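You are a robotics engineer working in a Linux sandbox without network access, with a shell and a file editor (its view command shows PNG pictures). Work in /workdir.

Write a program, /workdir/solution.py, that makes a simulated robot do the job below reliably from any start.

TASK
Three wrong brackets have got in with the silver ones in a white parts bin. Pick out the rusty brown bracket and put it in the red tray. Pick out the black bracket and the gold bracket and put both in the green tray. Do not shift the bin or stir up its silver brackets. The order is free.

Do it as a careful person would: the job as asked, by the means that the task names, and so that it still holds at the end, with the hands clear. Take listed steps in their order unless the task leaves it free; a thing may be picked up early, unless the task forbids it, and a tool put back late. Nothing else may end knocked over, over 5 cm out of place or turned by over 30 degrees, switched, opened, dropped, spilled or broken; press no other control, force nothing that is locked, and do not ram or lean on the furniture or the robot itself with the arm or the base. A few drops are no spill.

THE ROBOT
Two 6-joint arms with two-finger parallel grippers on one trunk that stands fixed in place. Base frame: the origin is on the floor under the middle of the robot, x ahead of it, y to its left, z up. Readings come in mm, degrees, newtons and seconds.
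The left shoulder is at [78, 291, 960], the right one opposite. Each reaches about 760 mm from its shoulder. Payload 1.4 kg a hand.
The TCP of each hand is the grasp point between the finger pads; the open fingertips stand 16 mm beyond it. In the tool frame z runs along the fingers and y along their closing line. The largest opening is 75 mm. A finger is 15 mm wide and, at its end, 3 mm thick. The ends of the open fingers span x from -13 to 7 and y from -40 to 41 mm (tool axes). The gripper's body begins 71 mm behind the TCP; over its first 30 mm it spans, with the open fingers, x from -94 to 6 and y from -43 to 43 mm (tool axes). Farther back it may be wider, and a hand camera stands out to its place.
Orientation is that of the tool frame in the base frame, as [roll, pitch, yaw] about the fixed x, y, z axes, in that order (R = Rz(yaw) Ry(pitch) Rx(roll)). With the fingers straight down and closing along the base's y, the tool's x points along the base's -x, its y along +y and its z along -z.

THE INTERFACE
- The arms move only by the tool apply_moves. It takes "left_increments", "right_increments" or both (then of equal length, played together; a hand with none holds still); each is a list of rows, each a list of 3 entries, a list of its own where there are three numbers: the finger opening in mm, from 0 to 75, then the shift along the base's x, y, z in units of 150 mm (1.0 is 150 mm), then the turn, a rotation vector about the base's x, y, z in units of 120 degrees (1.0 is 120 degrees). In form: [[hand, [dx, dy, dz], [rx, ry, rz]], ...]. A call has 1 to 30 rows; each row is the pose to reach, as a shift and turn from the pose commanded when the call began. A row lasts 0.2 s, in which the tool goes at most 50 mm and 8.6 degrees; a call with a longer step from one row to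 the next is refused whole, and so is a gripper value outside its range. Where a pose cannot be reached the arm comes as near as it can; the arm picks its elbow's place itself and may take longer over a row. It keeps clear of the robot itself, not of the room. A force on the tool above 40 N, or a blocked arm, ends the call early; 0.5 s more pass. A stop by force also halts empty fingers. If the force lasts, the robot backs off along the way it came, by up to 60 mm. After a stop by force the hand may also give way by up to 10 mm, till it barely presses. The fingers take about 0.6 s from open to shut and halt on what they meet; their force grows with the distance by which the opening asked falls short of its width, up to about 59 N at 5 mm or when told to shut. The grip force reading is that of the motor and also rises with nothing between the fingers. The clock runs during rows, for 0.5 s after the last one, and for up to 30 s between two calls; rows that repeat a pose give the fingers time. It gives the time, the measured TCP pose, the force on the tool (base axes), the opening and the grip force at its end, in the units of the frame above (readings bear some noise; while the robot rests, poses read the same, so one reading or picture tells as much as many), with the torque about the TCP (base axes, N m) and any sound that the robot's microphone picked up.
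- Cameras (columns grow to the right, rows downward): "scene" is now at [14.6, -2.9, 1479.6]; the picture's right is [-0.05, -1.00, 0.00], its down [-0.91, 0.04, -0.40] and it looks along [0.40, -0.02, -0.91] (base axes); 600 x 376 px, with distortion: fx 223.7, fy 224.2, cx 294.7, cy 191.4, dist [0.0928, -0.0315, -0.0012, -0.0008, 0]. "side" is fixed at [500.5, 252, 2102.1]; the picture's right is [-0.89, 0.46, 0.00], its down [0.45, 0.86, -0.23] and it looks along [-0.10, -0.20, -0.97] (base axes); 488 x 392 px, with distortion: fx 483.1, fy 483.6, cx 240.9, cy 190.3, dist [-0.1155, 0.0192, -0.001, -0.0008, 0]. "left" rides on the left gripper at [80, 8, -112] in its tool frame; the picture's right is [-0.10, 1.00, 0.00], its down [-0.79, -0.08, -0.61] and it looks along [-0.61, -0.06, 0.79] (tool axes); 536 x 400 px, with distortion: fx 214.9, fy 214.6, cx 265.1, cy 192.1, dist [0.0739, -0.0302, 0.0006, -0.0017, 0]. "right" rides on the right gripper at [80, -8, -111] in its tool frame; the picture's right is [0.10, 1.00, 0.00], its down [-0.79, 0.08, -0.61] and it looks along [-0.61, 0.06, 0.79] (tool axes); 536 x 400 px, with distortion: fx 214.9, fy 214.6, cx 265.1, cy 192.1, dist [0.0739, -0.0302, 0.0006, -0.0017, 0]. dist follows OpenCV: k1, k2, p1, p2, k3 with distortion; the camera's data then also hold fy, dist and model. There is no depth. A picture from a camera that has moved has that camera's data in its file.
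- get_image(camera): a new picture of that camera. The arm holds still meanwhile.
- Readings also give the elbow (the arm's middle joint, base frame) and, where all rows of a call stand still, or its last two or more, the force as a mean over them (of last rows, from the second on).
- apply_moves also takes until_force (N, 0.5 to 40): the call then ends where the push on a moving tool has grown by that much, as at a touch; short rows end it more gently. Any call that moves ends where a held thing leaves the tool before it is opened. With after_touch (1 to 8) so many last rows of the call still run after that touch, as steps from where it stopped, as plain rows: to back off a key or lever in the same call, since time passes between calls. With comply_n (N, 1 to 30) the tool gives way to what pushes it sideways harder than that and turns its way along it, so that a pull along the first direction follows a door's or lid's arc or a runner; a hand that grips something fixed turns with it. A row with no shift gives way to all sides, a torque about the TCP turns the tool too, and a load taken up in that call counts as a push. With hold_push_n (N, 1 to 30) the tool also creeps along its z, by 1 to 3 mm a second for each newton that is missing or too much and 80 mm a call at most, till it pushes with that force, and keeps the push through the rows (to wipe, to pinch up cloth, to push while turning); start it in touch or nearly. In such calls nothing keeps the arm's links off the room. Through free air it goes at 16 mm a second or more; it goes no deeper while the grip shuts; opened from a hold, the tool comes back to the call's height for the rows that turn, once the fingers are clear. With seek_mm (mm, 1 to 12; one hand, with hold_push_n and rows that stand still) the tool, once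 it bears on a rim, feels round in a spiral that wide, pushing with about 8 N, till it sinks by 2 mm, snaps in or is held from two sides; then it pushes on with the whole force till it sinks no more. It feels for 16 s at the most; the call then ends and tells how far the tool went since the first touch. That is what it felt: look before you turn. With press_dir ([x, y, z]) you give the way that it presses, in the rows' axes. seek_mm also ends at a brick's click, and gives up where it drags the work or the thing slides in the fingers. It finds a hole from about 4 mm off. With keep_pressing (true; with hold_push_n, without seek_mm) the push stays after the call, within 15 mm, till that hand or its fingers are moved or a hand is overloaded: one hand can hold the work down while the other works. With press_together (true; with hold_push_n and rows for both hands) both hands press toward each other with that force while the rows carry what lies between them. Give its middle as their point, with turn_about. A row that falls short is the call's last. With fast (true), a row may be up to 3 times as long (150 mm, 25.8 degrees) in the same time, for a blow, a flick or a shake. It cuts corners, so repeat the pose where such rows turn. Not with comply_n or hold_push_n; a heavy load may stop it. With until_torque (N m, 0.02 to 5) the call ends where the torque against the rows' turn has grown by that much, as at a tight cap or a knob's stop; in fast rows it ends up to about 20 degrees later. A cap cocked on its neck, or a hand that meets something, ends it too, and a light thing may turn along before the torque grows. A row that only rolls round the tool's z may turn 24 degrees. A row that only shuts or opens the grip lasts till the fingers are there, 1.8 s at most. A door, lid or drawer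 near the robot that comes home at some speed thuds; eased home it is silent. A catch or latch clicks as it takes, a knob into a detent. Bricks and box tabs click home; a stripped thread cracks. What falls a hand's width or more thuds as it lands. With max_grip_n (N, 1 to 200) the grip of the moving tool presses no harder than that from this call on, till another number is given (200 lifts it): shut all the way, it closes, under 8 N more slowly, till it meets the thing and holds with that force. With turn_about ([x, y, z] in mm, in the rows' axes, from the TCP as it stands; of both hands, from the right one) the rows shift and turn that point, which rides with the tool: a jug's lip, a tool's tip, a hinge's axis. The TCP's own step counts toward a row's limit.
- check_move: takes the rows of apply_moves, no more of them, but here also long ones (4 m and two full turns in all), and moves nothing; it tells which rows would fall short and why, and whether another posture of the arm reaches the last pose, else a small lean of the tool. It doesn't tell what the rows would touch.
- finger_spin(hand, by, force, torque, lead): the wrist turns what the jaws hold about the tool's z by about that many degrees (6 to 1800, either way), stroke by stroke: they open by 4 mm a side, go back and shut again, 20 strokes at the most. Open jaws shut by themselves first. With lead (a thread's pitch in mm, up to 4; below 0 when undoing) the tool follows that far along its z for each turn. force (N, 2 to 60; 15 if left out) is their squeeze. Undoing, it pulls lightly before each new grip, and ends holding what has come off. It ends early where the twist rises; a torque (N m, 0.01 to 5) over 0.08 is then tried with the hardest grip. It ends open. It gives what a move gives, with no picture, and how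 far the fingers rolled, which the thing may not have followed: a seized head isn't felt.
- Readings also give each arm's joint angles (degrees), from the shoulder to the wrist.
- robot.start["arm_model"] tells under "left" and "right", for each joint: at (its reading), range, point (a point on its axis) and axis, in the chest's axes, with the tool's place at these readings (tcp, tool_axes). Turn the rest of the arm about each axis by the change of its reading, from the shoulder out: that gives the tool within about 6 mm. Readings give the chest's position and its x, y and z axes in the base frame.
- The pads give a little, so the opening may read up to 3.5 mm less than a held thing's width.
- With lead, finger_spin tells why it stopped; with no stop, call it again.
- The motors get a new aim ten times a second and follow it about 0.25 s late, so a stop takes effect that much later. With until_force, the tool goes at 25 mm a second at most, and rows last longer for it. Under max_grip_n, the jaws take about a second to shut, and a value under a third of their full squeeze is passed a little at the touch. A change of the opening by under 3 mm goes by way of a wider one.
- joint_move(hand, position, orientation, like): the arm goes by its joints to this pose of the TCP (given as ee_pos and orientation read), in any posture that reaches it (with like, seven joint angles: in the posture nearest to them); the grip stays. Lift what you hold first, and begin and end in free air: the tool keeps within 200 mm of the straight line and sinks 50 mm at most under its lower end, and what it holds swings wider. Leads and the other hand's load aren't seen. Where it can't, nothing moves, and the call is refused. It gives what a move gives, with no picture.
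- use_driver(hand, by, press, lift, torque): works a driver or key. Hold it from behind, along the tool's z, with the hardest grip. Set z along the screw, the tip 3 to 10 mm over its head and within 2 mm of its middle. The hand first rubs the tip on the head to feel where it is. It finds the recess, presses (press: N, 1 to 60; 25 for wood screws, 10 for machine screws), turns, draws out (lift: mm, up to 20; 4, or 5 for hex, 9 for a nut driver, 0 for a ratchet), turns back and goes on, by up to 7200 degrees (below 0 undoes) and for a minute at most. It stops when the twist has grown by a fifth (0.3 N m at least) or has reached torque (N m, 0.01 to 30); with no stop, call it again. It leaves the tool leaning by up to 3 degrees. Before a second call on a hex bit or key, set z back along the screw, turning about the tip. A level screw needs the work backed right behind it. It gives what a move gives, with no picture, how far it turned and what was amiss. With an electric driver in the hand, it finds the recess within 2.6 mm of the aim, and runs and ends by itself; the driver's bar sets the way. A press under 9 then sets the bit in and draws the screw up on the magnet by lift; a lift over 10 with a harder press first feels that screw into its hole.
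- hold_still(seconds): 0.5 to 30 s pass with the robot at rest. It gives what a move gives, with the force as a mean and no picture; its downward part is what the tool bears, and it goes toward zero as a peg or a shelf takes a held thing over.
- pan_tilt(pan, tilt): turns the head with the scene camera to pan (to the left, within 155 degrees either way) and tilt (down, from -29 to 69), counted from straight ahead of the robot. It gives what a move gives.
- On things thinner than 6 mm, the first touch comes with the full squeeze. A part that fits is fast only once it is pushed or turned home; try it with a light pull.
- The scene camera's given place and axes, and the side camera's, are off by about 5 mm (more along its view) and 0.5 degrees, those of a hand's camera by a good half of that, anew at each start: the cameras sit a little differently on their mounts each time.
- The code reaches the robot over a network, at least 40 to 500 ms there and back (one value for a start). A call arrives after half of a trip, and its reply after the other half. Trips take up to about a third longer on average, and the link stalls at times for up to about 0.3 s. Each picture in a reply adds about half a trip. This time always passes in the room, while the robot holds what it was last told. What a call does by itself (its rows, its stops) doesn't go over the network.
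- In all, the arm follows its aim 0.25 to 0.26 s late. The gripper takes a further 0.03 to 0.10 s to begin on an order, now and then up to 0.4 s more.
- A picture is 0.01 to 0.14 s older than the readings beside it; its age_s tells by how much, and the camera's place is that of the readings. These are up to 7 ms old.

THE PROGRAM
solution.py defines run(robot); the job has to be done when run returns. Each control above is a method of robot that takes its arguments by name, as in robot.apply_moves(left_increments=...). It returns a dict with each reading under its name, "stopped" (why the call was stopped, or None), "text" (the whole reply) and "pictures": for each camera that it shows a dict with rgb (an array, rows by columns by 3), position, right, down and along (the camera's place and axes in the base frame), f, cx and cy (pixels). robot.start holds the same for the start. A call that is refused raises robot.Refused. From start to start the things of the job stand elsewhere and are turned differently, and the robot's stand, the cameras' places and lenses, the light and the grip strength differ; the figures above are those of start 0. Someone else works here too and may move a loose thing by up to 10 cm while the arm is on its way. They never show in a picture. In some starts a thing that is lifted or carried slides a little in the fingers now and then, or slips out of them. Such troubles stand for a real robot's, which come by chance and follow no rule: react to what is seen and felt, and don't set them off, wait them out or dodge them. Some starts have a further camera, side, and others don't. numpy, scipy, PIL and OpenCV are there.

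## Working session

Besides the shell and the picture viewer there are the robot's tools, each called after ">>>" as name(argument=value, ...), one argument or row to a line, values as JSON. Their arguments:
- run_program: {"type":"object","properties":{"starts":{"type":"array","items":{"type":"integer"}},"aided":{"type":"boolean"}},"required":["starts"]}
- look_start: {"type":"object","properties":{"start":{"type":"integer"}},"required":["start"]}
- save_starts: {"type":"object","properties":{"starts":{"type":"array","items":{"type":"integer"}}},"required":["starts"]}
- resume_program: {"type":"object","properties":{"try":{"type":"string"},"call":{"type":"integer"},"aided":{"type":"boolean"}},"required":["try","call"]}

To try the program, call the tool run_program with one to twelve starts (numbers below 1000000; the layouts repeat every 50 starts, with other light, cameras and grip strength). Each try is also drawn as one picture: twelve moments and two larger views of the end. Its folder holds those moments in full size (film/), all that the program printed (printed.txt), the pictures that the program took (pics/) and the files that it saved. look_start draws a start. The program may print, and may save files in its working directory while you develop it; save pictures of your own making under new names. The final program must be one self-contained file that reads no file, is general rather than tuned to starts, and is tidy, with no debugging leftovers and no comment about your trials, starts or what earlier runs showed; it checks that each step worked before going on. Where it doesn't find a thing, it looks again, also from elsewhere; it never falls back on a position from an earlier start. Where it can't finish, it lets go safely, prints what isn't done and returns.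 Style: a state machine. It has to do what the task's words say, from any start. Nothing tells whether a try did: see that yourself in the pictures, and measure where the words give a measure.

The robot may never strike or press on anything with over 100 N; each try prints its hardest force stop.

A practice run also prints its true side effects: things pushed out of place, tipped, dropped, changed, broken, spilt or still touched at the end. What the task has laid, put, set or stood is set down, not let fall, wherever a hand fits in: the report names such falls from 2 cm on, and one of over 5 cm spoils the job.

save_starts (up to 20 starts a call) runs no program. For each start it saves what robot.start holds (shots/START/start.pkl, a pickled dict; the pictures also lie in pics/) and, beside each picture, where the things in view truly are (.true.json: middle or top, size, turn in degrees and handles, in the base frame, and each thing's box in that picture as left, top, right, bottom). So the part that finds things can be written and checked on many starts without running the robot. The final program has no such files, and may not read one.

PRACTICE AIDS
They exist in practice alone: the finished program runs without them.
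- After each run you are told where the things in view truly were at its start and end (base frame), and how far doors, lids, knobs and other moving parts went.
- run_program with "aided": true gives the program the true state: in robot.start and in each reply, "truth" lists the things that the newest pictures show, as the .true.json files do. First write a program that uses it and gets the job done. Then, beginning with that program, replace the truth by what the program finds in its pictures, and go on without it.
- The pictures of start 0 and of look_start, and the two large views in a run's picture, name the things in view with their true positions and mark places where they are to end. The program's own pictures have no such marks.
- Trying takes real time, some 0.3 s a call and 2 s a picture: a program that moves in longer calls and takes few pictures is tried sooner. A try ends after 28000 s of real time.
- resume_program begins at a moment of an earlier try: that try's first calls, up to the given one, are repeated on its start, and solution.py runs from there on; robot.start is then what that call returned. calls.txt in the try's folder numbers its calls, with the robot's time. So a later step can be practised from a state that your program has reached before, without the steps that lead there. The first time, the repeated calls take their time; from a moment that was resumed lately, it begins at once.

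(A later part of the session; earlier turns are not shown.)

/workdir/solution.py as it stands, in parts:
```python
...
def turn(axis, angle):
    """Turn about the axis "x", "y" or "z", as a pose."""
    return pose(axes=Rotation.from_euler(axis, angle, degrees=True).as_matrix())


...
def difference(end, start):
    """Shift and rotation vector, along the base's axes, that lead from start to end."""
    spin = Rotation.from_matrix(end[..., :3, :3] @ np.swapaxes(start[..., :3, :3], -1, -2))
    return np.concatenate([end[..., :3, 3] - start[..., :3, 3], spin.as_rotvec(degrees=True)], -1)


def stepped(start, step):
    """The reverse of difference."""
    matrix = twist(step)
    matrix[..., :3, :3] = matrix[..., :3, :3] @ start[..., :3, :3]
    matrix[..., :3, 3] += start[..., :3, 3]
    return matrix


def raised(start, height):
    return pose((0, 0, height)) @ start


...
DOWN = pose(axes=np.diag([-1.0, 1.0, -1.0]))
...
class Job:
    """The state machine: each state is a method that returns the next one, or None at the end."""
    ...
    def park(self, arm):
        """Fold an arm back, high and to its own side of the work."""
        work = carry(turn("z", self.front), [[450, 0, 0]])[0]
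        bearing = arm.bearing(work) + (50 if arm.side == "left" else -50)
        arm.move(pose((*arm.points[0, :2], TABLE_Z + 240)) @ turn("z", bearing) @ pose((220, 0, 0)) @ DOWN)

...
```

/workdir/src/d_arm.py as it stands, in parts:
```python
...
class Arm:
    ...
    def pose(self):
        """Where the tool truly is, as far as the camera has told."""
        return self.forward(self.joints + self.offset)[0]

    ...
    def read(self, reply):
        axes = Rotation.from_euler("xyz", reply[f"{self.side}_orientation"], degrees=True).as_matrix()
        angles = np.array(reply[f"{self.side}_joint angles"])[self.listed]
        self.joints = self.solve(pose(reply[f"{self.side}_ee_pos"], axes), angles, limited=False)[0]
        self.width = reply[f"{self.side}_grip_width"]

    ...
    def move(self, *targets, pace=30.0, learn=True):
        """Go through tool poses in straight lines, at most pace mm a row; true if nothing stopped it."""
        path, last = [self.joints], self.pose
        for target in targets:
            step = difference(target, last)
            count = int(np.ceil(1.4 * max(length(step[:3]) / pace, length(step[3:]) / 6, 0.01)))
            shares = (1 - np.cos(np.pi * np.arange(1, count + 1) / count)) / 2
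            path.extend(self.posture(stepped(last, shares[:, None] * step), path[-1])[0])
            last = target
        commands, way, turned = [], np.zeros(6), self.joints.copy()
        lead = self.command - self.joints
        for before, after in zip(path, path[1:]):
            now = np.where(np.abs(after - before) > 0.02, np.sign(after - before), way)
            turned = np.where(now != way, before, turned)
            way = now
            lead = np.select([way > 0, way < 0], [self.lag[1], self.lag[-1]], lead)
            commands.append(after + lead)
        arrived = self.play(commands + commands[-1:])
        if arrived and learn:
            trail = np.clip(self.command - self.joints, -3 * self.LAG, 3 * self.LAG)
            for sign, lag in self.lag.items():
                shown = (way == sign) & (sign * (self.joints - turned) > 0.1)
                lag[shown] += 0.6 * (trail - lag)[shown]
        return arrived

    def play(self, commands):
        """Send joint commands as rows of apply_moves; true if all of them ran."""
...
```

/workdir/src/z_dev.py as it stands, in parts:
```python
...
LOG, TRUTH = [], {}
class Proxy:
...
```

```bash
cd /workdir; python - <<'EOF'
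s=open('src/d_arm.py').read()
s=s.replace('''        arrived = self.play(commands + commands[-1:])
''','''        # The arm ignores steps under a millimetre; a last twitch of the wrist makes it take them up.
        way[5], turned[5] = 1, path[-1][5] - 0.5
        final = np.r_[commands[-1][:5], path[-1][5] + self.lag[1][5]]
        arrived = self.play(commands[:-1] + [final - (0, 0, 0, 0, 0, 1.3), final, final])
''')
open('src/d_arm.py','w').write(s)
EOF
cat src/[a-y]_*.py > solution.py; echo "STUB=False" >> solution.py; cat src/z_dev.py >> solution.py; cat >> solution.py <<'EOF'

def run(robot):
    job = Job(Proxy(robot)); rng = np.random.default_rng(0)
    for a, home in ((job.arms[0], pose((424, 20, 900)) @ turn("y", -20) @ DOWN), (job.arms[1], pose((521, 47, 900)) @ turn("y", -30) @ DOWN)):
        for b in job.arms: job.park(b)
        a.opening = 23
        def go(T, pace, tag):
            a.move(T, pace=pace); print(tag, difference(a.pose, T), "lag", a.command - a.joints)
        go(raised(home, 30), 30, "long ")
        for k in range(5):
            go(raised(home, 11), 8, "hover")
            for j in range(3):
                T = stepped(home, rng.normal(size=6) * [1, 1, 1, .2, .2, .2])
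                go(raised(T, 11), 8, "small")
            go(T, 8, "down ")
            go(stepped(home, np.r_[rng.normal(size=3) * 3 + [0, 0, 33], 0, 0, 0]), 15, "up   ")
        print(a.lag)
    pickle.dump(LOG, open("log.pkl", "wb"))
EOF
```

```text
(no output)
```

>>> run_program(
  starts=[0,7],
  aided=true,
)

```text
start 0: the program ran to its end; ended at 133 s after 66 calls; force stops 0; side effects: none; picture: runs/009_start0/film.png
truly, at the start (base frame, mm): black bracket middle [426.0, 20.0, 824.0], turned 0.0 degrees; pass tray middle [391.0, 257.0, 794.0], turned 125.0 degrees; yellow zinc bracket middle [426.0, -7.0, 824.0], turned 0.0 degrees; rusty bracket middle [426.0, 47.0, 824.0], turned 0.0 degrees; reject tray middle [428.0, -223.0, 794.0], turned 8.0 degrees; steel bracket middle [474.0, -19.0, 826.0], turned -13.0 degrees; steel bracket middle [473.0, -2.0, 829.0], turned 153.0 degrees; steel bracket middle [472.0, 1.0, 829.0], turned 153.0 degrees; steel bracket middle [474.0, 57.0, 824.0], turned -179.0 degrees; white parts bin middle [450.0, 20.0, 813.0], turned -90.0 degrees; steel bracket middle [475.0, 12.0, 827.0], turned 165.0 degrees; steel bracket middle [478.0, 41.0, 824.0], turned 177.0 degrees; steel bracket middle [492.0, 3.0, 831.0], turned 85.0 degrees; steel bracket middle [485.0, 26.0, 826.0], turned -93.0 degrees; steel bracket middle [621.0, 274.0, 784.0], turned -26.0 degrees; steel bracket middle [621.0, 340.0, 783.0], turned 8.0 degrees
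truly, at the end (base frame, mm): black bracket middle [426.0, 20.0, 824.0], turned 0.0 degrees; pass tray middle [391.0, 257.0, 794.0], turned 125.0 degrees; yellow zinc bracket middle [426.0, -7.0, 824.0], turned 0.0 degrees; rusty bracket middle [426.0, 47.0, 824.0], turned 0.0 degrees; reject tray middle [428.0, -223.0, 794.0], turned 8.0 degrees; steel bracket middle [492.0, 3.0, 831.0], turned 86.0 degrees; steel bracket middle [475.0, 12.0, 827.0], turned 165.0 degrees; steel bracket middle [472.0, 1.0, 829.0], turned 153.0 degrees; steel bracket middle [473.0, -2.0, 829.0], turned 153.0 degrees; steel bracket middle [485.0, 26.0, 826.0], turned -93.0 degrees; steel bracket middle [467.0, 12.0, 824.0], turned 118.0 degrees; steel bracket middle [478.0, 41.0, 824.0], turned 177.0 degrees; steel bracket middle [474.0, -19.0, 826.0], turned -13.0 degrees; steel bracket middle [477.0, -18.0, 824.0], turned -11.0 degrees; steel bracket middle [474.0, 57.0, 824.0], turned -179.0 degrees; white parts bin middle [450.0, 20.0, 813.0], turned -90.0 degrees
40] lag [-0.04 -0.72  0.50 -0.25  0.02  0.19]
down  [-12.93 -10.05 -20.27  -1.95   2.60   0.63] lag [ 0.19  0.37  0.63 -0.28  0.38  0.53]
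up    [-25.22 -20.79 -56.99  -5.27   6.57   0.34] lag [ 0.20 -0.12 -0.10 -0.03  0.27  0.23]
hover [-19.40 -17.50 -41.60  -4.09   4.72   0.21] lag [-0.06  0.90 -1.77  0.77  0.11  0.29]
small [-17.87 -15.25 -32.53  -3.60   4.23   0.36] lag [ 0.21  0.42  0.27 -0.07  0.19  0.37]
small [-21.65 -18.02 -41.68  -4.35   5.12   0.32] lag [-0.10  0.32  0.63 -0.25 -0.18  0.30]
small [-5.74 -5.33 -6.74 -0.08 -0.08  0.22] lag [ 0.22 -1.59  0.96 -0.93  0.09  0.21]
down  [-10.54  -7.93 -22.34  -2.32   2.59   0.43] lag [ 0.13 -1.16  3.56 -1.80  0.09  0.43]
up    [-26.55 -21.22 -60.09  -5.46   6.34   0.64] lag [-0.19  0.19 -1.28  0.90  0.07  0.42]
hover [-16.70 -14.90 -35.50  -3.43   4.04   0.22] lag [-0.11 -0.54  1.09 -0.60  0.07  0.35]
small [ 1.81  0.20  6.72  2.08 -2.64  0.42] lag [-0.00 -0.88  0.08 -0.17  0.15  0.44]
small [-15.79 -11.99 -27.51  -2.74   3.39   0.31] lag [ 0.15 -0.15  0.28 -0.17  0.23  0.31]
small [ 1.10  0.19  6.10  1.47 -2.35  0.27] lag [ 0.13 -0.86  0.38 -0.34 -0.07  0.35]
down  [ -9.10  -6.41 -19.30  -1.69   2.12   0.46] lag [ 0.08 -0.11 -0.95  0.41  0.01  0.54]
up    [-31.65 -26.56 -63.24  -6.55   7.79   0.52] lag [-0.13  0.37 -0.77  0.30  0.19  0.46]
hover [-17.10 -14.90 -40.70  -3.71   4.34   0.08] lag [-0.10 -0.39  1.42 -0.40  0.11  0.26]
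small [ 2.05  1.18 15.83  2.93 -3.82  0.57] lag [-0.07 -0.07  0.73 -0.40 -0.05  0.43]
small [-14.31 -11.44 -31.32  -2.80   3.25   0.36] lag [ 0.11  0.85 -2.81  1.65  0.13  0.44]
small [-20.69 -16.05 -42.61  -4.43   5.19   0.13] lag [-0.01 -0.38  1.39 -0.27  0.01  0.14]
down  [ 3.71  2.15 13.09  2.15 -2.53  0.10] lag [-0.05  0.11  0.27 -0.26  0.02  0.15]
up    [-0.17 -2.16 -3.25  2.29 -3.40  1.12] lag [ 0.24 -0.39 -1.16  0.70  0.14  0.66]
hover [-15.90 -13.00 -31.70  -3.07   3.64   0.60] lag [-0.09 -0.04  0.18  0.13  0.13  0.44]
small [ 3.48  2.45 12.61  2.30 -3.12  0.32] lag [-0.09  0.76 -0.87  0.68  0.01  0.39]
small [-17.74 -15.31 -33.31  -3.33   3.93   0.25] lag [-0.05  0.66 -0.70  0.26  0.13  0.31]
small [-1.68 -1.79 -8.23  0.36 -0.90  0.57] lag [ 0.17  0.35 -2.63  1.26  0.03  0.61]
down  [-11.28 -11.59 -22.93  -2.66   3.06   0.13] lag [ 0.07  0.60  0.08 -0.06  0.06  0.66]
up    [-28.23 -24.09 -67.64  -6.42   7.70   0.26] lag [ 0.23 -0.94  1.70 -0.68  0.19  0.35]
{1: array([ 0.21, -0.36, -1.30, -0.38,  0.14,  0.45]), -1: array([ 0.01,  0.35,  1.13,  0.80,  0.07, -0.33])}

start 7: the program ran to its end; ended at 144 s after 66 calls; force stops 0; side effects: none; picture: runs/009_start7/film.png
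truly, at the start (base frame, mm): black bracket middle [476.0, 20.0, 824.0], turned 0.0 degrees; pass tray middle [494.0, 182.0, 794.0], turned -174.0 degrees; yellow zinc bracket middle [476.0, -7.0, 824.0], turned 0.0 degrees; rusty bracket middle [476.0, 47.0, 824.0], turned 0.0 degrees; reject tray middle [461.0, -119.0, 794.0], turned -101.0 degrees; steel bracket middle [524.0, 57.0, 824.0], turned -179.0 degrees; white parts bin middle [500.0, 20.0, 813.0], turned -90.0 degrees; steel bracket middle [528.0, 41.0, 824.0], turned 177.0 degrees; steel bracket middle [517.0, 12.0, 824.0], turned 117.0 degrees; steel bracket middle [525.0, 12.0, 827.0], turned 165.0 degrees; steel bracket middle [522.0, 1.0, 829.0], turned 153.0 degrees; steel bracket middle [535.0, 26.0, 826.0], turned -93.0 degrees; steel bracket middle [523.0, -2.0, 829.0], turned 153.0 degrees; steel bracket middle [524.0, -19.0, 826.0], turned -13.0 degrees; steel bracket middle [542.0, 3.0, 831.0], turned 85.0 degrees; steel bracket middle [527.0, -18.0, 824.0], turned -11.0 degrees
truly, at the end (base frame, mm): black bracket middle [476.0, 20.0, 824.0], turned 0.0 degrees; pass tray middle [494.0, 182.0, 794.0], turned -174.0 degrees; yellow zinc bracket middle [476.0, -7.0, 824.0], turned 0.0 degrees; rusty bracket middle [476.0, 47.0, 824.0], turned 0.0 degrees; reject tray middle [461.0, -119.0, 794.0], turned -101.0 degrees; steel bracket middle [524.0, 57.0, 824.0], turned -179.0 degrees; steel bracket middle [528.0, 41.0, 824.0], turned 177.0 degrees; steel bracket middle [535.0, 26.0, 826.0], turned -93.0 degrees; steel bracket middle [525.0, 12.0, 827.0], turned 165.0 degrees; steel bracket middle [542.0, 3.0, 831.0], turned 85.0 degrees; steel bracket middle [522.0, 1.0, 829.0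], turned 153.0 degrees; steel bracket middle [517.0, 12.0, 824.0], turned 117.0 degrees; steel bracket middle [523.0, -2.0, 829.0], turned 153.0 degrees; steel bracket middle [524.0, -19.0, 826.0], turned -13.0 degrees; steel bracket middle [527.0, -18.0, 824.0], turned -11.0 degrees; white parts bin middle [500.0, 20.0, 813.0], turned -90.0 degrees
81 -2.07  1.06] lag [-0.17  0.21 -1.13  0.47 -0.02  0.29]
down  [-15.43  -7.75 -14.47  -2.03   2.10   0.78] lag [-0.19  0.23  1.25 -0.60  0.03  0.40]
up    [-4.52  1.00 -2.39  1.80 -2.01  0.78] lag [-0.06 -0.04 -1.16  0.38  0.26  0.11]
hover [-21.40 -13.20 -40.60  -4.01   4.60   0.66] lag [-0.14 -0.21  0.40 -0.32  0.01  0.15]
small [-21.38 -15.76 -42.23  -4.46   5.48   0.49] lag [-0.11 -1.52  2.70 -1.62  0.22  0.16]
small [-1.56 -0.12 -1.19  1.43 -1.88  0.64] lag [-0.07 -0.50 -0.27  0.10 -0.06  0.23]
small [-15.83 -11.12 -25.34  -2.52   2.99   0.64] lag [ 0.20  1.32 -1.49  0.43  0.17  0.36]
down  [-15.54 -12.83 -37.84  -3.71   4.45   0.27] lag [-0.04 -0.79  1.37 -0.68  0.19  0.35]
up    [-32.06 -25.62 -62.39  -6.73   7.78   0.53] lag [-0.17 -0.54  1.49 -1.01  0.05  0.26]
hover [-0.80 -2.30  2.50  1.37 -1.71  0.22] lag [-0.03 -0.93  0.29 -0.35  0.09  0.22]
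small [-13.69 -10.00 -25.18  -2.34   2.35   0.57] lag [ 0.08  0.78 -0.61  0.39 -0.06  0.38]
small [ 1.21  0.51  3.18  1.72 -2.10  0.32] lag [-0.06 -1.36  1.18 -0.66 -0.02  0.26]
small [-13.31 -11.92 -34.20  -3.15   3.46   0.43] lag [ 0.18 -0.67  0.88 -0.37 -0.04  0.50]
down  [ 0.70  2.49 10.30  1.57 -1.85  0.11] lag [ 0.03 -1.33  2.80 -1.52 -0.09  0.14]
up    [-0.25  1.94  9.06  3.10 -3.84  0.76] lag [-0.22 -1.18  2.00 -1.10  0.05  0.12]
hover [-18.70 -16.70 -37.80  -3.90   4.72   0.31] lag [-0.06 -0.82  2.46 -1.43  0.09  0.22]
small [-1.25 -1.92 -0.67  1.62 -2.29  0.50] lag [-0.02 -0.20 -0.73  0.26  0.03  0.25]
small [-16.42 -12.85 -34.93  -3.26   3.83   0.43] lag [ 0.10  0.37 -1.01  0.49  0.02  0.32]
small [-21.20 -17.06 -43.31  -4.45   5.37   0.44] lag [ 0.08 -0.07  0.17 -0.27  0.13  0.36]
down  [-12.79  -8.25 -19.81  -2.20   2.65   0.49] lag [-0.09 -0.15  0.53 -0.60  0.11  0.44]
up    [-35.47 -29.67 -74.86  -7.34   8.74   0.53] lag [ 0.13  0.04  0.18 -0.04  0.12  0.23]
hover [-18.80 -14.90 -39.10  -3.80   4.42   0.24] lag [-0.18 -0.40  0.76 -0.61  0.05  0.13]
small [ 0.67 -0.56  0.81  0.98 -1.60  0.47] lag [-0.11 -1.12  1.77 -1.15 -0.06  0.45]
small [-20.35 -16.62 -45.22  -3.98   4.70   0.35] lag [-0.13  1.44 -3.47  2.15 -0.01  0.31]
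small [-16.98 -16.69 -33.63  -3.79   4.63   0.11] lag [ 0.10 -1.72  2.45 -1.38  0.10  0.36]
down  [-3.19 -2.70 -7.03 -0.33  0.29  0.07] lag [ 0.12 -0.89  1.56 -0.91 -0.06  0.26]
up    [ 1.47  0.41  9.96  3.26 -3.95  0.57] lag [ 0.23 -0.59  0.75 -0.42  0.11  0.20]
{1: array([ 0.19,  0.86,  0.10, -0.42, -0.04,  0.24]), -1: array([-0.12, -0.68,  1.18, -0.91, -0.03, -0.33])}
```

```bash
cd /workdir; cat runs/009_start0/printed.txt; cat runs/010_start7/printed.txt
```

```text
long  [-2.00  1.10  0.60  0.00  0.10 -0.20] lag [ 0.16  1.06 -1.12  0.51  0.21  0.44]
hover [-2.30  0.90 -2.90  0.38  0.50 -0.06] lag [ 0.07  0.71  0.13 -0.25  0.17  0.35]
small [ 2.48 -0.77  1.86 -0.30 -0.49  0.42] lag [-0.08 -0.81 -0.47 -0.05 -0.01  0.04]
small [-0.30 -0.45  0.70 -0.21  0.03 -0.28] lag [-0.11 -0.66  0.18  0.00 -0.14  0.40]
small [-1.18  0.62 -1.25  0.15  0.21 -0.14] lag [ 0.14 -0.67 -0.11  0.01  0.11  0.42]
down  [-0.47 -0.68 -0.65  0.05  0.01  0.13] lag [ 0.02  0.67  0.04 -0.02 -0.01  0.14]
up    [-1.43  0.27 -1.41  0.00  0.40 -0.10] lag [-0.10  0.70 -0.89  0.42  0.02  0.27]
hover [-1.60  0.40 -2.30  0.10  0.50  0.03] lag [ 0.16  0.55 -0.17 -0.12  0.25  0.16]
small [-0.57 -0.24  0.85  0.10  0.18 -0.15] lag [ 0.10  0.49 -0.36 -0.05  0.22  0.28]
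small [ 0.52 -0.04  0.58  0.01  0.04 -0.24] lag [ 0.15 -0.80  0.23 -0.27  0.01  0.53]
small [ 0.86 -0.12  1.64 -0.15 -0.17  0.34] lag [-0.05  0.59 -0.25 -0.02  0.12  0.12]
down  [-0.64 -0.62  0.45 -0.06 -0.07 -0.33] lag [ 0.05  0.71 -0.09 -0.03  0.03  0.46]
up    [ 0.52 -0.52 -0.24 -0.09 -0.20  0.07] lag [ 0.02  0.68 -0.51  0.34  0.07  0.29]
hover [-0.10 -0.00  0.70  0.00  0.00 -0.10] lag [ 0.01 -0.72  0.08 -0.21  0.03  0.42]
small [-0.45  0.42  0.94  0.06  0.01 -0.09] lag [-0.08  0.80 -0.44  0.06  0.00  0.47]
small [-1.00 -0.02 -0.26  0.15  0.00  0.13] lag [-0.21 -0.66 -0.12 -0.21 -0.17  0.21]
small [ 1.29 -0.80  1.07 -0.33 -0.16  0.16] lag [ 0.17 -0.71  0.19 -0.11  0.23  0.17]
down  [-0.21 -0.50 -0.83  0.05 -0.06 -0.20] lag [ 0.05  0.72 -0.07  0.09  0.14  0.35]
up    [ 0.91 -0.69  0.08 -0.09 -0.10  0.17] lag [ 0.09  0.55 -0.15  0.11 -0.02  0.14]
hover [-0.50 -0.50  2.80  0.00 -0.10 -0.20] lag [-0.19 -0.54  0.34 -0.42 -0.04  0.31]
small [-0.50  0.77  0.56  0.06 -0.06 -0.29] lag [-0.13  0.90 -0.60  0.25  0.15  0.59]
small [-1.00  0.65 -3.48  0.36  0.42  0.04] lag [ 0.07 -0.97  0.07 -0.32  0.12  0.40]
small [ 0.72  0.36 -0.73  0.08 -0.10  0.10] lag [-0.10  0.71 -0.31  0.25 -0.17  0.41]
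down  [ 0.22 -1.04 -0.13 -0.10 -0.30  0.13] lag [-0.06  0.83 -0.09  0.08 -0.29  0.19]
up    [-0.90  0.83 -1.53  0.28  0.30  0.00] lag [-0.01 -0.75 -0.35 -0.01  0.11  0.29]
hover [-0.20  0.40 -1.90  0.09  0.20 -0.07] lag [-0.07  0.64 -0.15  0.05 -0.03  0.38]
small [-0.12  0.57 -1.58  0.03  0.25 -0.13] lag [ 0.10 -0.82 -0.22  0.15  0.32  0.54]
small [-0.01 -0.57  2.23 -0.04 -0.25  0.12] lag [-0.20 -0.59  0.03 -0.19 -0.25  0.26]
small [-0.06  0.68  0.74 -0.09 -0.20  0.07] lag [-0.16  1.05 -0.76  0.17 -0.23  0.33]
down  [ 0.04 -1.02 -0.46 -0.00  0.00 -0.10] lag [-0.04  0.74  0.00  0.06 -0.21  0.34]
up    [ 0.39  0.22 -1.22  0.19  0.10  0.17] lag [ 0.02  0.52 -0.12 -0.03  0.12  0.21]
{1: array([ 0.01,  0.64, -0.07,  0.03,  0.16,  0.26]), -1: array([-0.16, -0.66, -0.20,  0.06, -0.21, -0.33])}
long  [-3.80 -2.30  0.00  1.87 -2.21  0.54] lag [ 0.15 -1.72  3.11 -1.65  0.10  0.33]
hover [-18.10 -13.80 -34.30  -3.44   4.23   0.42] lag [ 0.08 -1.46  2.58 -1.14  0.20  0.38]
small [-0.92 -0.88 -5.82  1.21 -1.48  0.08] lag [ 0.09 -1.01  0.78 -0.36 -0.00 -0.01]
small [-15.01 -13.02 -28.40  -2.94   3.39   0.44] lag [-0.13 -0.69  1.08 -0.77 -0.16  0.35]
small [-1.22 -1.54 -1.46  1.55 -1.77  0.40] lag [-0.04 -0.72  0.50 -0.25  0.02  0.19]
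down  [-12.93 -10.05 -20.27  -1.95   2.60   0.63] lag [ 0.19  0.37  0.63 -0.28  0.38  0.53]
up    [-25.22 -20.79 -56.99  -5.27   6.57   0.34] lag [ 0.20 -0.12 -0.10 -0.03  0.27  0.23]
hover [-19.40 -17.50 -41.60  -4.09   4.72   0.21] lag [-0.06  0.90 -1.77  0.77  0.11  0.29]
small [-17.87 -15.25 -32.53  -3.60   4.23   0.36] lag [ 0.21  0.42  0.27 -0.07  0.19  0.37]
small [-21.65 -18.02 -41.68  -4.35   5.12   0.32] lag [-0.10  0.32  0.63 -0.25 -0.18  0.30]
small [-5.74 -5.33 -6.74 -0.08 -0.08  0.22] lag [ 0.22 -1.59  0.96 -0.93  0.09  0.21]
down  [-10.54  -7.93 -22.34  -2.32   2.59   0.43] lag [ 0.13 -1.16  3.56 -1.80  0.09  0.43]
up    [-26.55 -21.22 -60.09  -5.46   6.34   0.64] lag [-0.19  0.19 -1.28  0.90  0.07  0.42]
hover [-16.70 -14.90 -35.50  -3.43   4.04   0.22] lag [-0.11 -0.54  1.09 -0.60  0.07  0.35]
small [ 1.81  0.20  6.72  2.08 -2.64  0.42] lag [-0.00 -0.88  0.08 -0.17  0.15  0.44]
small [-15.79 -11.99 -27.51  -2.74   3.39   0.31] lag [ 0.15 -0.15  0.28 -0.17  0.23  0.31]
small [ 1.10  0.19  6.10  1.47 -2.35  0.27] lag [ 0.13 -0.86  0.38 -0.34 -0.07  0.35]
down  [ -9.10  -6.41 -19.30  -1.69   2.12   0.46] lag [ 0.08 -0.11 -0.95  0.41  0.01  0.54]
up    [-31.65 -26.56 -63.24  -6.55   7.79   0.52] lag [-0.13  0.37 -0.77  0.30  0.19  0.46]
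hover [-17.10 -14.90 -40.70  -3.71   4.34   0.08] lag [-0.10 -0.39  1.42 -0.40  0.11  0.26]
small [ 2.05  1.18 15.83  2.93 -3.82  0.57] lag [-0.07 -0.07  0.73 -0.40 -0.05  0.43]
small [-14.31 -11.44 -31.32  -2.80   3.25   0.36] lag [ 0.11  0.85 -2.81  1.65  0.13  0.44]
small [-20.69 -16.05 -42.61  -4.43   5.19   0.13] lag [-0.01 -0.38  1.39 -0.27  0.01  0.14]
down  [ 3.71  2.15 13.09  2.15 -2.53  0.10] lag [-0.05  0.11  0.27 -0.26  0.02  0.15]
up    [-0.17 -2.16 -3.25  2.29 -3.40  1.12] lag [ 0.24 -0.39 -1.16  0.70  0.14  0.66]
hover [-15.90 -13.00 -31.70  -3.07   3.64   0.60] lag [-0.09 -0.04  0.18  0.13  0.13  0.44]
small [ 3.48  2.45 12.61  2.30 -3.12  0.32] lag [-0.09  0.76 -0.87  0.68  0.01  0.39]
small [-17.74 -15.31 -33.31  -3.33   3.93   0.25] lag [-0.05  0.66 -0.70  0.26  0.13  0.31]
small [-1.68 -1.79 -8.23  0.36 -0.90  0.57] lag [ 0.17  0.35 -2.63  1.26  0.03  0.61]
down  [-11.28 -11.59 -22.93  -2.66   3.06   0.13] lag [ 0.07  0.60  0.08 -0.06  0.06  0.66]
up    [-28.23 -24.09 -67.64  -6.42   7.70   0.26] lag [ 0.23 -0.94  1.70 -0.68  0.19  0.35]
{1: array([ 0.21, -0.36, -1.30, -0.38,  0.14,  0.45]), -1: array([ 0.01,  0.35,  1.13,  0.80,  0.07, -0.33])}cat: runs/010_start7/printed.txt: No such file or directory
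```

```bash
cd /workdir; ls; ls src dev runs; cat build.sh; wc -l src/*.py
```

```text
build.sh
dev
pics
runs
shots
solution.py
src
start0
view
dev:
an1.py
an2.py
an3.py
an4.py
an5.py
an6.py
binviews.pkl
fing.pkl
kin.py
lib.py
main.py
mont.py
probe_head.py
t10.py
t2.py
t3.py
t4.py
t5.py
t6.py
t7.py
t8.py
t9.py
truths.py
v0.py

runs:
004_start0
005_start0
006_start0
007_start0
008_start0
009_start0
009_start7

src:
a_geometry.py
b_models.py
c_view.py
d_arm.py
e_find.py
f_bracket.py
g_plan.py
h_job.py
z_dev.py
#!/bin/bash
# build.sh stub|dev|final
cd /workdir
cat src/[a-y]_*.py > solution.py
if [ "$1" = stub ]; then echo "STUB = True" >> solution.py; cat src/z_dev.py >> solution.py; fi
if [ "$1" = dev ]; then echo "STUB = False" >> solution.py; cat src/z_dev.py >> solution.py; fi
python -c "import ast;ast.parse(open('solution.py').read())" && wc -l solution.py
   99 src/a_geometry.py
  108 src/b_models.py
  113 src/c_view.py
  189 src/d_arm.py
   93 src/e_find.py
   12 src/f_bracket.py
  112 src/g_plan.py
  198 src/h_job.py
   68 src/z_dev.py
  992 total
```

```bash
cd /workdir; cat src/a_geometry.py src/b_models.py src/c_view.py
```

```text
"""Sort three wrong brackets out of a parts bin and into two trays.

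The head camera finds the bin and the trays. The hand cameras measure them, and the brackets,
against the fingers themselves, because the arms' readings are several millimetres and degrees
off. Lengths are in mm, angles in degrees, and poses are 4 x 4 matrices in the base frame.
"""
import itertools
from dataclasses import dataclass

import cv2
import numpy as np
from scipy.optimize import least_squares
from scipy.spatial.transform import Rotation

TABLE_Z = 780.0
DESTINATION = {"rusty": "red", "black": "green", "gold": "green"}


# ------------------------------------------------------------------------------------ geometry

def pose(position=(0, 0, 0), axes=np.eye(3)):
    matrix = np.eye(4)
    matrix[:3, :3], matrix[:3, 3] = axes, position
    return matrix


def turn(axis, angle):
    """Turn about the axis "x", "y" or "z", as a pose."""
    return pose(axes=Rotation.from_euler(axis, angle, degrees=True).as_matrix())


def twist(step):
    """Pose from a shift and a rotation vector; several steps give several poses."""
    step = np.asarray(step, float)
    matrix = np.zeros(step.shape[:-1] + (4, 4))
    matrix[..., :3, :3] = Rotation.from_rotvec(step[..., 3:], degrees=True).as_matrix()
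    matrix[..., :3, 3], matrix[..., 3, 3] = step[..., :3], 1
    return matrix


def difference(end, start):
    """Shift and rotation vector, along the base's axes, that lead from start to end."""
    spin = Rotation.from_matrix(end[..., :3, :3] @ np.swapaxes(start[..., :3, :3], -1, -2))
    return np.concatenate([end[..., :3, 3] - start[..., :3, 3], spin.as_rotvec(degrees=True)], -1)


def stepped(start, step):
    """The reverse of difference."""
    matrix = twist(step)
    matrix[..., :3, :3] = matrix[..., :3, :3] @ start[..., :3, :3]
    matrix[..., :3, 3] += start[..., :3, 3]
    return matrix


def raised(start, height):
    return pose((0, 0, height)) @ start


def inverse(matrix):
    return np.linalg.inv(matrix)


def carry(matrix, points):
    """Points taken along by one pose or by each of several."""
    return np.asarray(points) @ np.swapaxes(matrix[..., :3, :3], -1, -2) + matrix[..., None, :3, 3]


def heading(vector):
    return float(np.degrees(np.arctan2(vector[1], vector[0])))


def length(vectors):
    return np.linalg.norm(vectors, axis=-1)


def grid(*values):
    return np.array(list(itertools.product(*values)), float)


def rectangle(half, z):
    """Corners, counter-clockwise from above."""
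    return np.array([[-1, -1, 1], [1, -1, 1], [1, 1, 1], [-1, 1, 1]]) * np.array([*half, z])


def along_edges(starts, ends, spacing, spare=0.06):
    """Evenly spaced points on line segments, with the segments' directions."""
    points, directions = [], []
    for start, end in zip(starts, ends):
        span = length(end - start)
        share = np.linspace(spare, 1 - spare, max(2, round(span / spacing)))[:, None]
        points.append(start + share * (end - start))
        directions.append(np.tile((end - start) / span, (len(share), 1)))
    return np.concatenate(points), np.concatenate(directions)


def around(corners, spacing):
    return along_edges(corners, np.roll(corners, -1, 0), spacing)


# -------------------------------------------------------------------------------------- shapes

@dataclass(frozen=True)
class Container:
    """An open box with its origin in the middle of its rim; the sizes are half widths."""
    outer: tuple
    inner: tuple
    floor: tuple
    depth: float
    height: float

    def wall_gap(self, points):
        """How far points, given in the box's frame, stay from its walls."""
        across, z = np.abs(points[..., :2]), points[..., 2]
        share = np.clip(-z / self.depth, 0, 1)[..., None]
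        cavity = (1 - share) * np.array(self.inner) + share * np.array(self.floor)
        outside = np.maximum((across - self.outer).max(-1), z)
        return np.maximum(outside, (cavity - across).min(-1))

    def shows(self, points, eye, margin=0.0):
        """Which points inside the box are seen from the eye through its opening."""
        share = np.clip(-points[..., 2] / (eye[..., 2] - points[..., 2]), 0, 1)[..., None]
        crossing = np.abs(points[..., :2] + share * (eye[..., :2] - points[..., :2]))
        return (crossing < np.array(self.inner) - margin).all(-1) | (points[..., 2] > 0)


BIN = Container(outer=(60.0, 63.05), inner=(54.25, 58.0), floor=(42.0, 45.5), depth=26.0, height=66.1)
TRAY = Container(outer=(52.5, 37.5), inner=(49.5, 34.5), floor=(48.0, 33.0), depth=25.5, height=28.0)
TRAY_CORNER = 6.0
SHAPES = {"bin": BIN, "red": TRAY, "green": TRAY}

# A finger in the tool frame: straight in front, and ever thicker and wider toward the hand.
FINGER_FRONT, FINGER_TIP = 7.0, 16.0
FINGER_THICKNESS = ([-45, -36, -28, -20, -14, -8, -4, 0, 4, 8, 12, 16],
                    [27.0, 17.8, 14.46, 11.16, 8.57, 6.72, 6.12, 5.39, 4.68, 3.97, 3.27, 2.51])
FINGER_BACK = ([-45, -20, -10, 0, 10, 16], [-60.0, -36.87, -28.45, -19.13, -10.21, -3.43])
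FINGER_HOLLOW = ([-20, -10, 0, 10, 16], [1.4, 0.92, 0.17, 0.02, 0.06])
HAND_BODY = np.concatenate([grid(np.linspace(-94, 7, 8), np.linspace(-55, 55, 9), (-45, -70, -100)),
                            grid((50, 80, 108), (-30, 0, 30), (-92, -115, -140))])
DOWN = pose(axes=np.diag([-1.0, 1.0, -1.0]))


def finger_section(opening, side, z):
    """The four corners of a finger's cross section."""
    near = opening / 2
    return grid((np.interp(z, *FINGER_BACK), FINGER_FRONT),
                (side * near, side * (near + np.interp(z, *FINGER_THICKNESS))), (z,))


def finger_points(opening):
    corners = np.array([finger_section(opening, side, z)
                        for side in (-1, 1) for z in np.arange(FINGER_TIP, -45, -4)])
    return np.concatenate([corners, (corners[:, :2] + corners[:, 2:]) / 2], 1).reshape(-1, 3)


def hand_points(opening):
    return np.concatenate([finger_points(opening), HAND_BODY])


def finger_outline(opening):
    """Points, directions and brightness steps of the fingers' edges as their camera sees them."""
    def front(z, side):
        return np.c_[np.full(len(z), FINGER_FRONT), side * (opening / 2 + np.interp(z, *FINGER_THICKNESS)), z]

    def back(z, side):
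        return np.c_[np.interp(z, *FINGER_BACK), side * (opening / 2 + np.interp(z, *FINGER_HOLLOW)), z]

    points, directions = [], []
    for side in (-1, 1):
        z = np.linspace(14.5, -35, 34)
        points += [front(z, side), np.tile([FINGER_FRONT, side * (opening / 2 + 1.25), FINGER_TIP], (4, 1))]
        directions += [side * (front(z + 0.5, side) - front(z - 0.5, side)), np.tile([0, -1.0, 0], (4, 1))]
        if opening > 24:
            z = np.linspace(11, -19, 16)
            points.append(back(z, side))
            directions.append(side * (back(z - 0.5, side) - back(z + 0.5, side)))
    points = np.concatenate(points)
    return points, np.concatenate(directions), -np.ones(len(points))


def bin_outline(eye):
    """The bin's edges that show from the eye: the rim, darker within, and the walls that face it."""
    rim, base = rectangle(BIN.outer, 0), rectangle(np.subtract(BIN.outer, 0.3), -BIN.height)
    facing = np.array([-eye[1], eye[0], eye[1], -eye[0]]) > np.tile(BIN.outer[::-1], 2) + 12
    upright = facing | np.roll(facing, 1)
    inner = around(rectangle(BIN.inner, 0), 4)
    rest = along_edges(np.concatenate([rim, base[facing], rim[upright]]),
                       np.concatenate([np.roll(rim, -1, 0), np.roll(base, -1, 0)[facing], base[upright]]), 5)
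    steps = np.r_[-np.ones(len(inner[0])), np.zeros(len(rest[0]))]
    return np.concatenate([inner[0], rest[0]]), np.concatenate([inner[1], rest[1]]), steps


def tray_corners():
    arcs = np.radians(np.arange(-180, 180, 90)[:, None] + np.linspace(0, 90, 4))
    rounding = TRAY_CORNER * np.stack([np.cos(arcs), np.sin(arcs), 0 * arcs], -1)
    middles = [rectangle(np.subtract(TRAY.outer, TRAY_CORNER), z) for z in (0, -TRAY.height)]
    return (np.array(middles)[:, :, None] + rounding).reshape(-1, 3)


def tray_outline(eye):
    """The tray's silhouette from the eye, with its colour inside."""
    corners = tray_corners()
    shadow = (corners[:, :2] - eye[:2]) / (eye[2] - corners[:, 2:])
    hull = cv2.convexHull(shadow.astype(np.float32), clockwise=False, returnPoints=False)[:, 0]
    points, directions = around(corners[hull], 3)
    return points, directions, np.ones(len(points))


# ------------------------------------------------------------------------------------ pictures

class View:
    """A picture with its camera's lens and pose, and the pixels that the hand covers."""

    def __init__(self, picture):
        self.rgb = np.asarray(picture["rgb"], np.float32)
        self.grey = self.rgb.mean(2)
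        self.size = np.array(self.grey.shape[::-1])
        self.focal = np.array([picture["f"], picture.get("fy", picture["f"])], float)
        self.centre = np.array([picture["cx"], picture["cy"]], float)
        self.distortion = np.array(picture.get("dist", np.zeros(5)), float)
        axes = Rotation.from_matrix(np.transpose([picture[key] for key in ("right", "down", "along")]))
        self.pose = pose(picture["position"], axes.as_matrix())
        self.covered = np.zeros(self.grey.shape, np.uint8)

    @property
    def eye(self):
        return self.pose[:3, 3]

    def pixels(self, points):
        """Pixels of points given in the camera's frame; what is far out of view stays out."""
        x, y = np.moveaxis(points[..., :2] / np.maximum(points[..., 2:], 1e-3), -1, 0)
        k1, k2, p1, p2, k3 = self.distortion
        r = np.minimum(x * x + y * y, 3.0)
        scale = 1 + r * (k1 + r * (k2 + r * k3))
        bent = np.stack([x * scale + p2 * r, y * scale + p1 * r], -1)
        bent *= 1 + 2 * np.clip(p2 * x + p1 * y, -0.1, 0.1)[..., None]
        return np.clip(bent * self.focal + self.centre, -5000, 5000)

    def project(self, points, frame=np.eye(4)):
        return self.pixels(carry(inverse(self.pose) @ frame, points))

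    def on_plane(self, pixels, z):
        """Where the rays through these pixels meet the level z."""
        lens = np.array([[self.focal[0], 0, self.centre[0]], [0, self.focal[1], self.centre[1]], [0, 0, 1]])
        flat = cv2.undistortPoints(np.asarray(pixels, float).reshape(-1, 1, 2), lens, self.distortion)[:, 0]
        rays = np.c_[flat, np.ones(len(flat))] @ self.pose[:3, :3].T
        return self.eye + rays * ((z - self.eye[2]) / np.minimum(rays[:, 2], -1e-3))[:, None]

    def sees(self, pixels, border=3):
        index = np.clip(np.round(pixels).astype(int), 0, self.size - 1)
        within = ((pixels >= border) & (pixels < self.size - border)).all(-1)
        return within & (self.covered[index[..., 1], index[..., 0]] == 0)

    def cover(self, points):
        """Mark the convex hull of points, given in the camera's frame, as covered."""
        hull = cv2.convexHull(np.round(self.pixels(points)).astype(np.int32))
        cv2.fillConvexPoly(self.covered, hull, 1)
        cv2.polylines(self.covered, [hull], True, 1, 5)


def sample(image, pixels):
    """The image's values at rows of pixels."""
    pixels = pixels.astype(np.float32)
    return cv2.remap(image, pixels[..., 0], pixels[..., 1], cv2.INTER_CUBIC, borderMode=cv2.BORDER_REPLICATE)


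def find_edges(image, pixels, normals, steps, reach):
    """Offset along each normal to the nearest clear edge of the expected sign, and its strength."""
    offsets = np.arange(-reach - 1, reach + 1.01, 0.5)
    line = pixels[:, None] + offsets[:, None] * normals[:, None]
    sideways = (normals @ [[0, 1], [-1, 0]])[:, None]
    profile = sum(sample(image, line + k * sideways) for k in (-1, 0, 1)) / 3
    slope, offsets = profile[:, 2:] - profile[:, :-2], offsets[1:-1]
    slope = np.where(steps[:, None] == 0, np.abs(slope), slope * steps[:, None])
    peaks = (slope[:, 1:-1] >= slope[:, :-2]) & (slope[:, 1:-1] > slope[:, 2:])
    merit = np.where(peaks, slope[:, 1:-1], 0) * np.exp(-0.5 * (offsets[1:-1] / reach) ** 2)
    best = merit.argmax(1) + 1
    before, peak, after = (slope[np.arange(len(best)), best + k] for k in (-1, 0, 1))
    shift = offsets[best] + 0.25 * (before - after) / np.minimum(before - 2 * peak + after, -1e-6)
    return shift, np.where(merit.max(1) > 0, peak, 0)


def match_outline(view, image, frame, outline, reach, contrast):
    """Pair an outline's points with edges: the points, edge pixels, normals and weights."""
    points, directions, steps = outline
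    pixels = view.pixels(carry(frame, points))
    tangents = view.pixels(carry(frame, points + directions / 2)) - pixels
    normals = tangents @ [[0, -1], [1, 0]] / np.maximum(length(tangents), 1e-6)[:, None]
    seen = view.sees(pixels)
    if not seen.any():
        return points[seen], pixels[seen], normals[seen], np.zeros(0)
    shift, strength = find_edges(image, pixels[seen], normals[seen], steps[seen], reach)
    weights = np.where(strength > contrast / 5, np.minimum(strength / contrast, 1), 0)
    return points[seen], pixels[seen] + shift[:, None] * normals[seen], normals[seen], weights


def fit_outlines(sightings, frame_at, spread, reaches, contrast):
    """Find the step that lays outlines on their edges.

    A sighting is a view, its image and a function that gives the outline for an eye; frame_at
    turns a step into the outline's pose in the camera's frame. Also gives the number of outline
    points in view and how well they ended on edges, from 0 to 1.
    """
    def misses(step):
        frame = frame_at(step)
        return np.concatenate([((view.pixels(carry(frame, points)) - targets) * normals).sum(1)
                               for view, (points, targets, normals, _) in matches])

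    step = np.zeros(6)
    for reach in reaches:
        frame = frame_at(step)
        matches = [(view, match_outline(view, image, frame, outline(inverse(frame)[:3, 3]), reach, contrast))
                   for view, image, outline in sightings]
        weights = np.concatenate([match[3] for _, match in matches])
        if np.count_nonzero(weights) < 20:
            return step, 0, 0.0
        step = least_squares(lambda x: np.r_[weights * misses(x), 0.4 * x / spread], step,
                             loss="cauchy", f_scale=reach / 5, max_nfev=12).x
    return step, len(weights), float(np.mean((weights > 0) * np.exp(-(misses(step) / 0.8) ** 2)))
```

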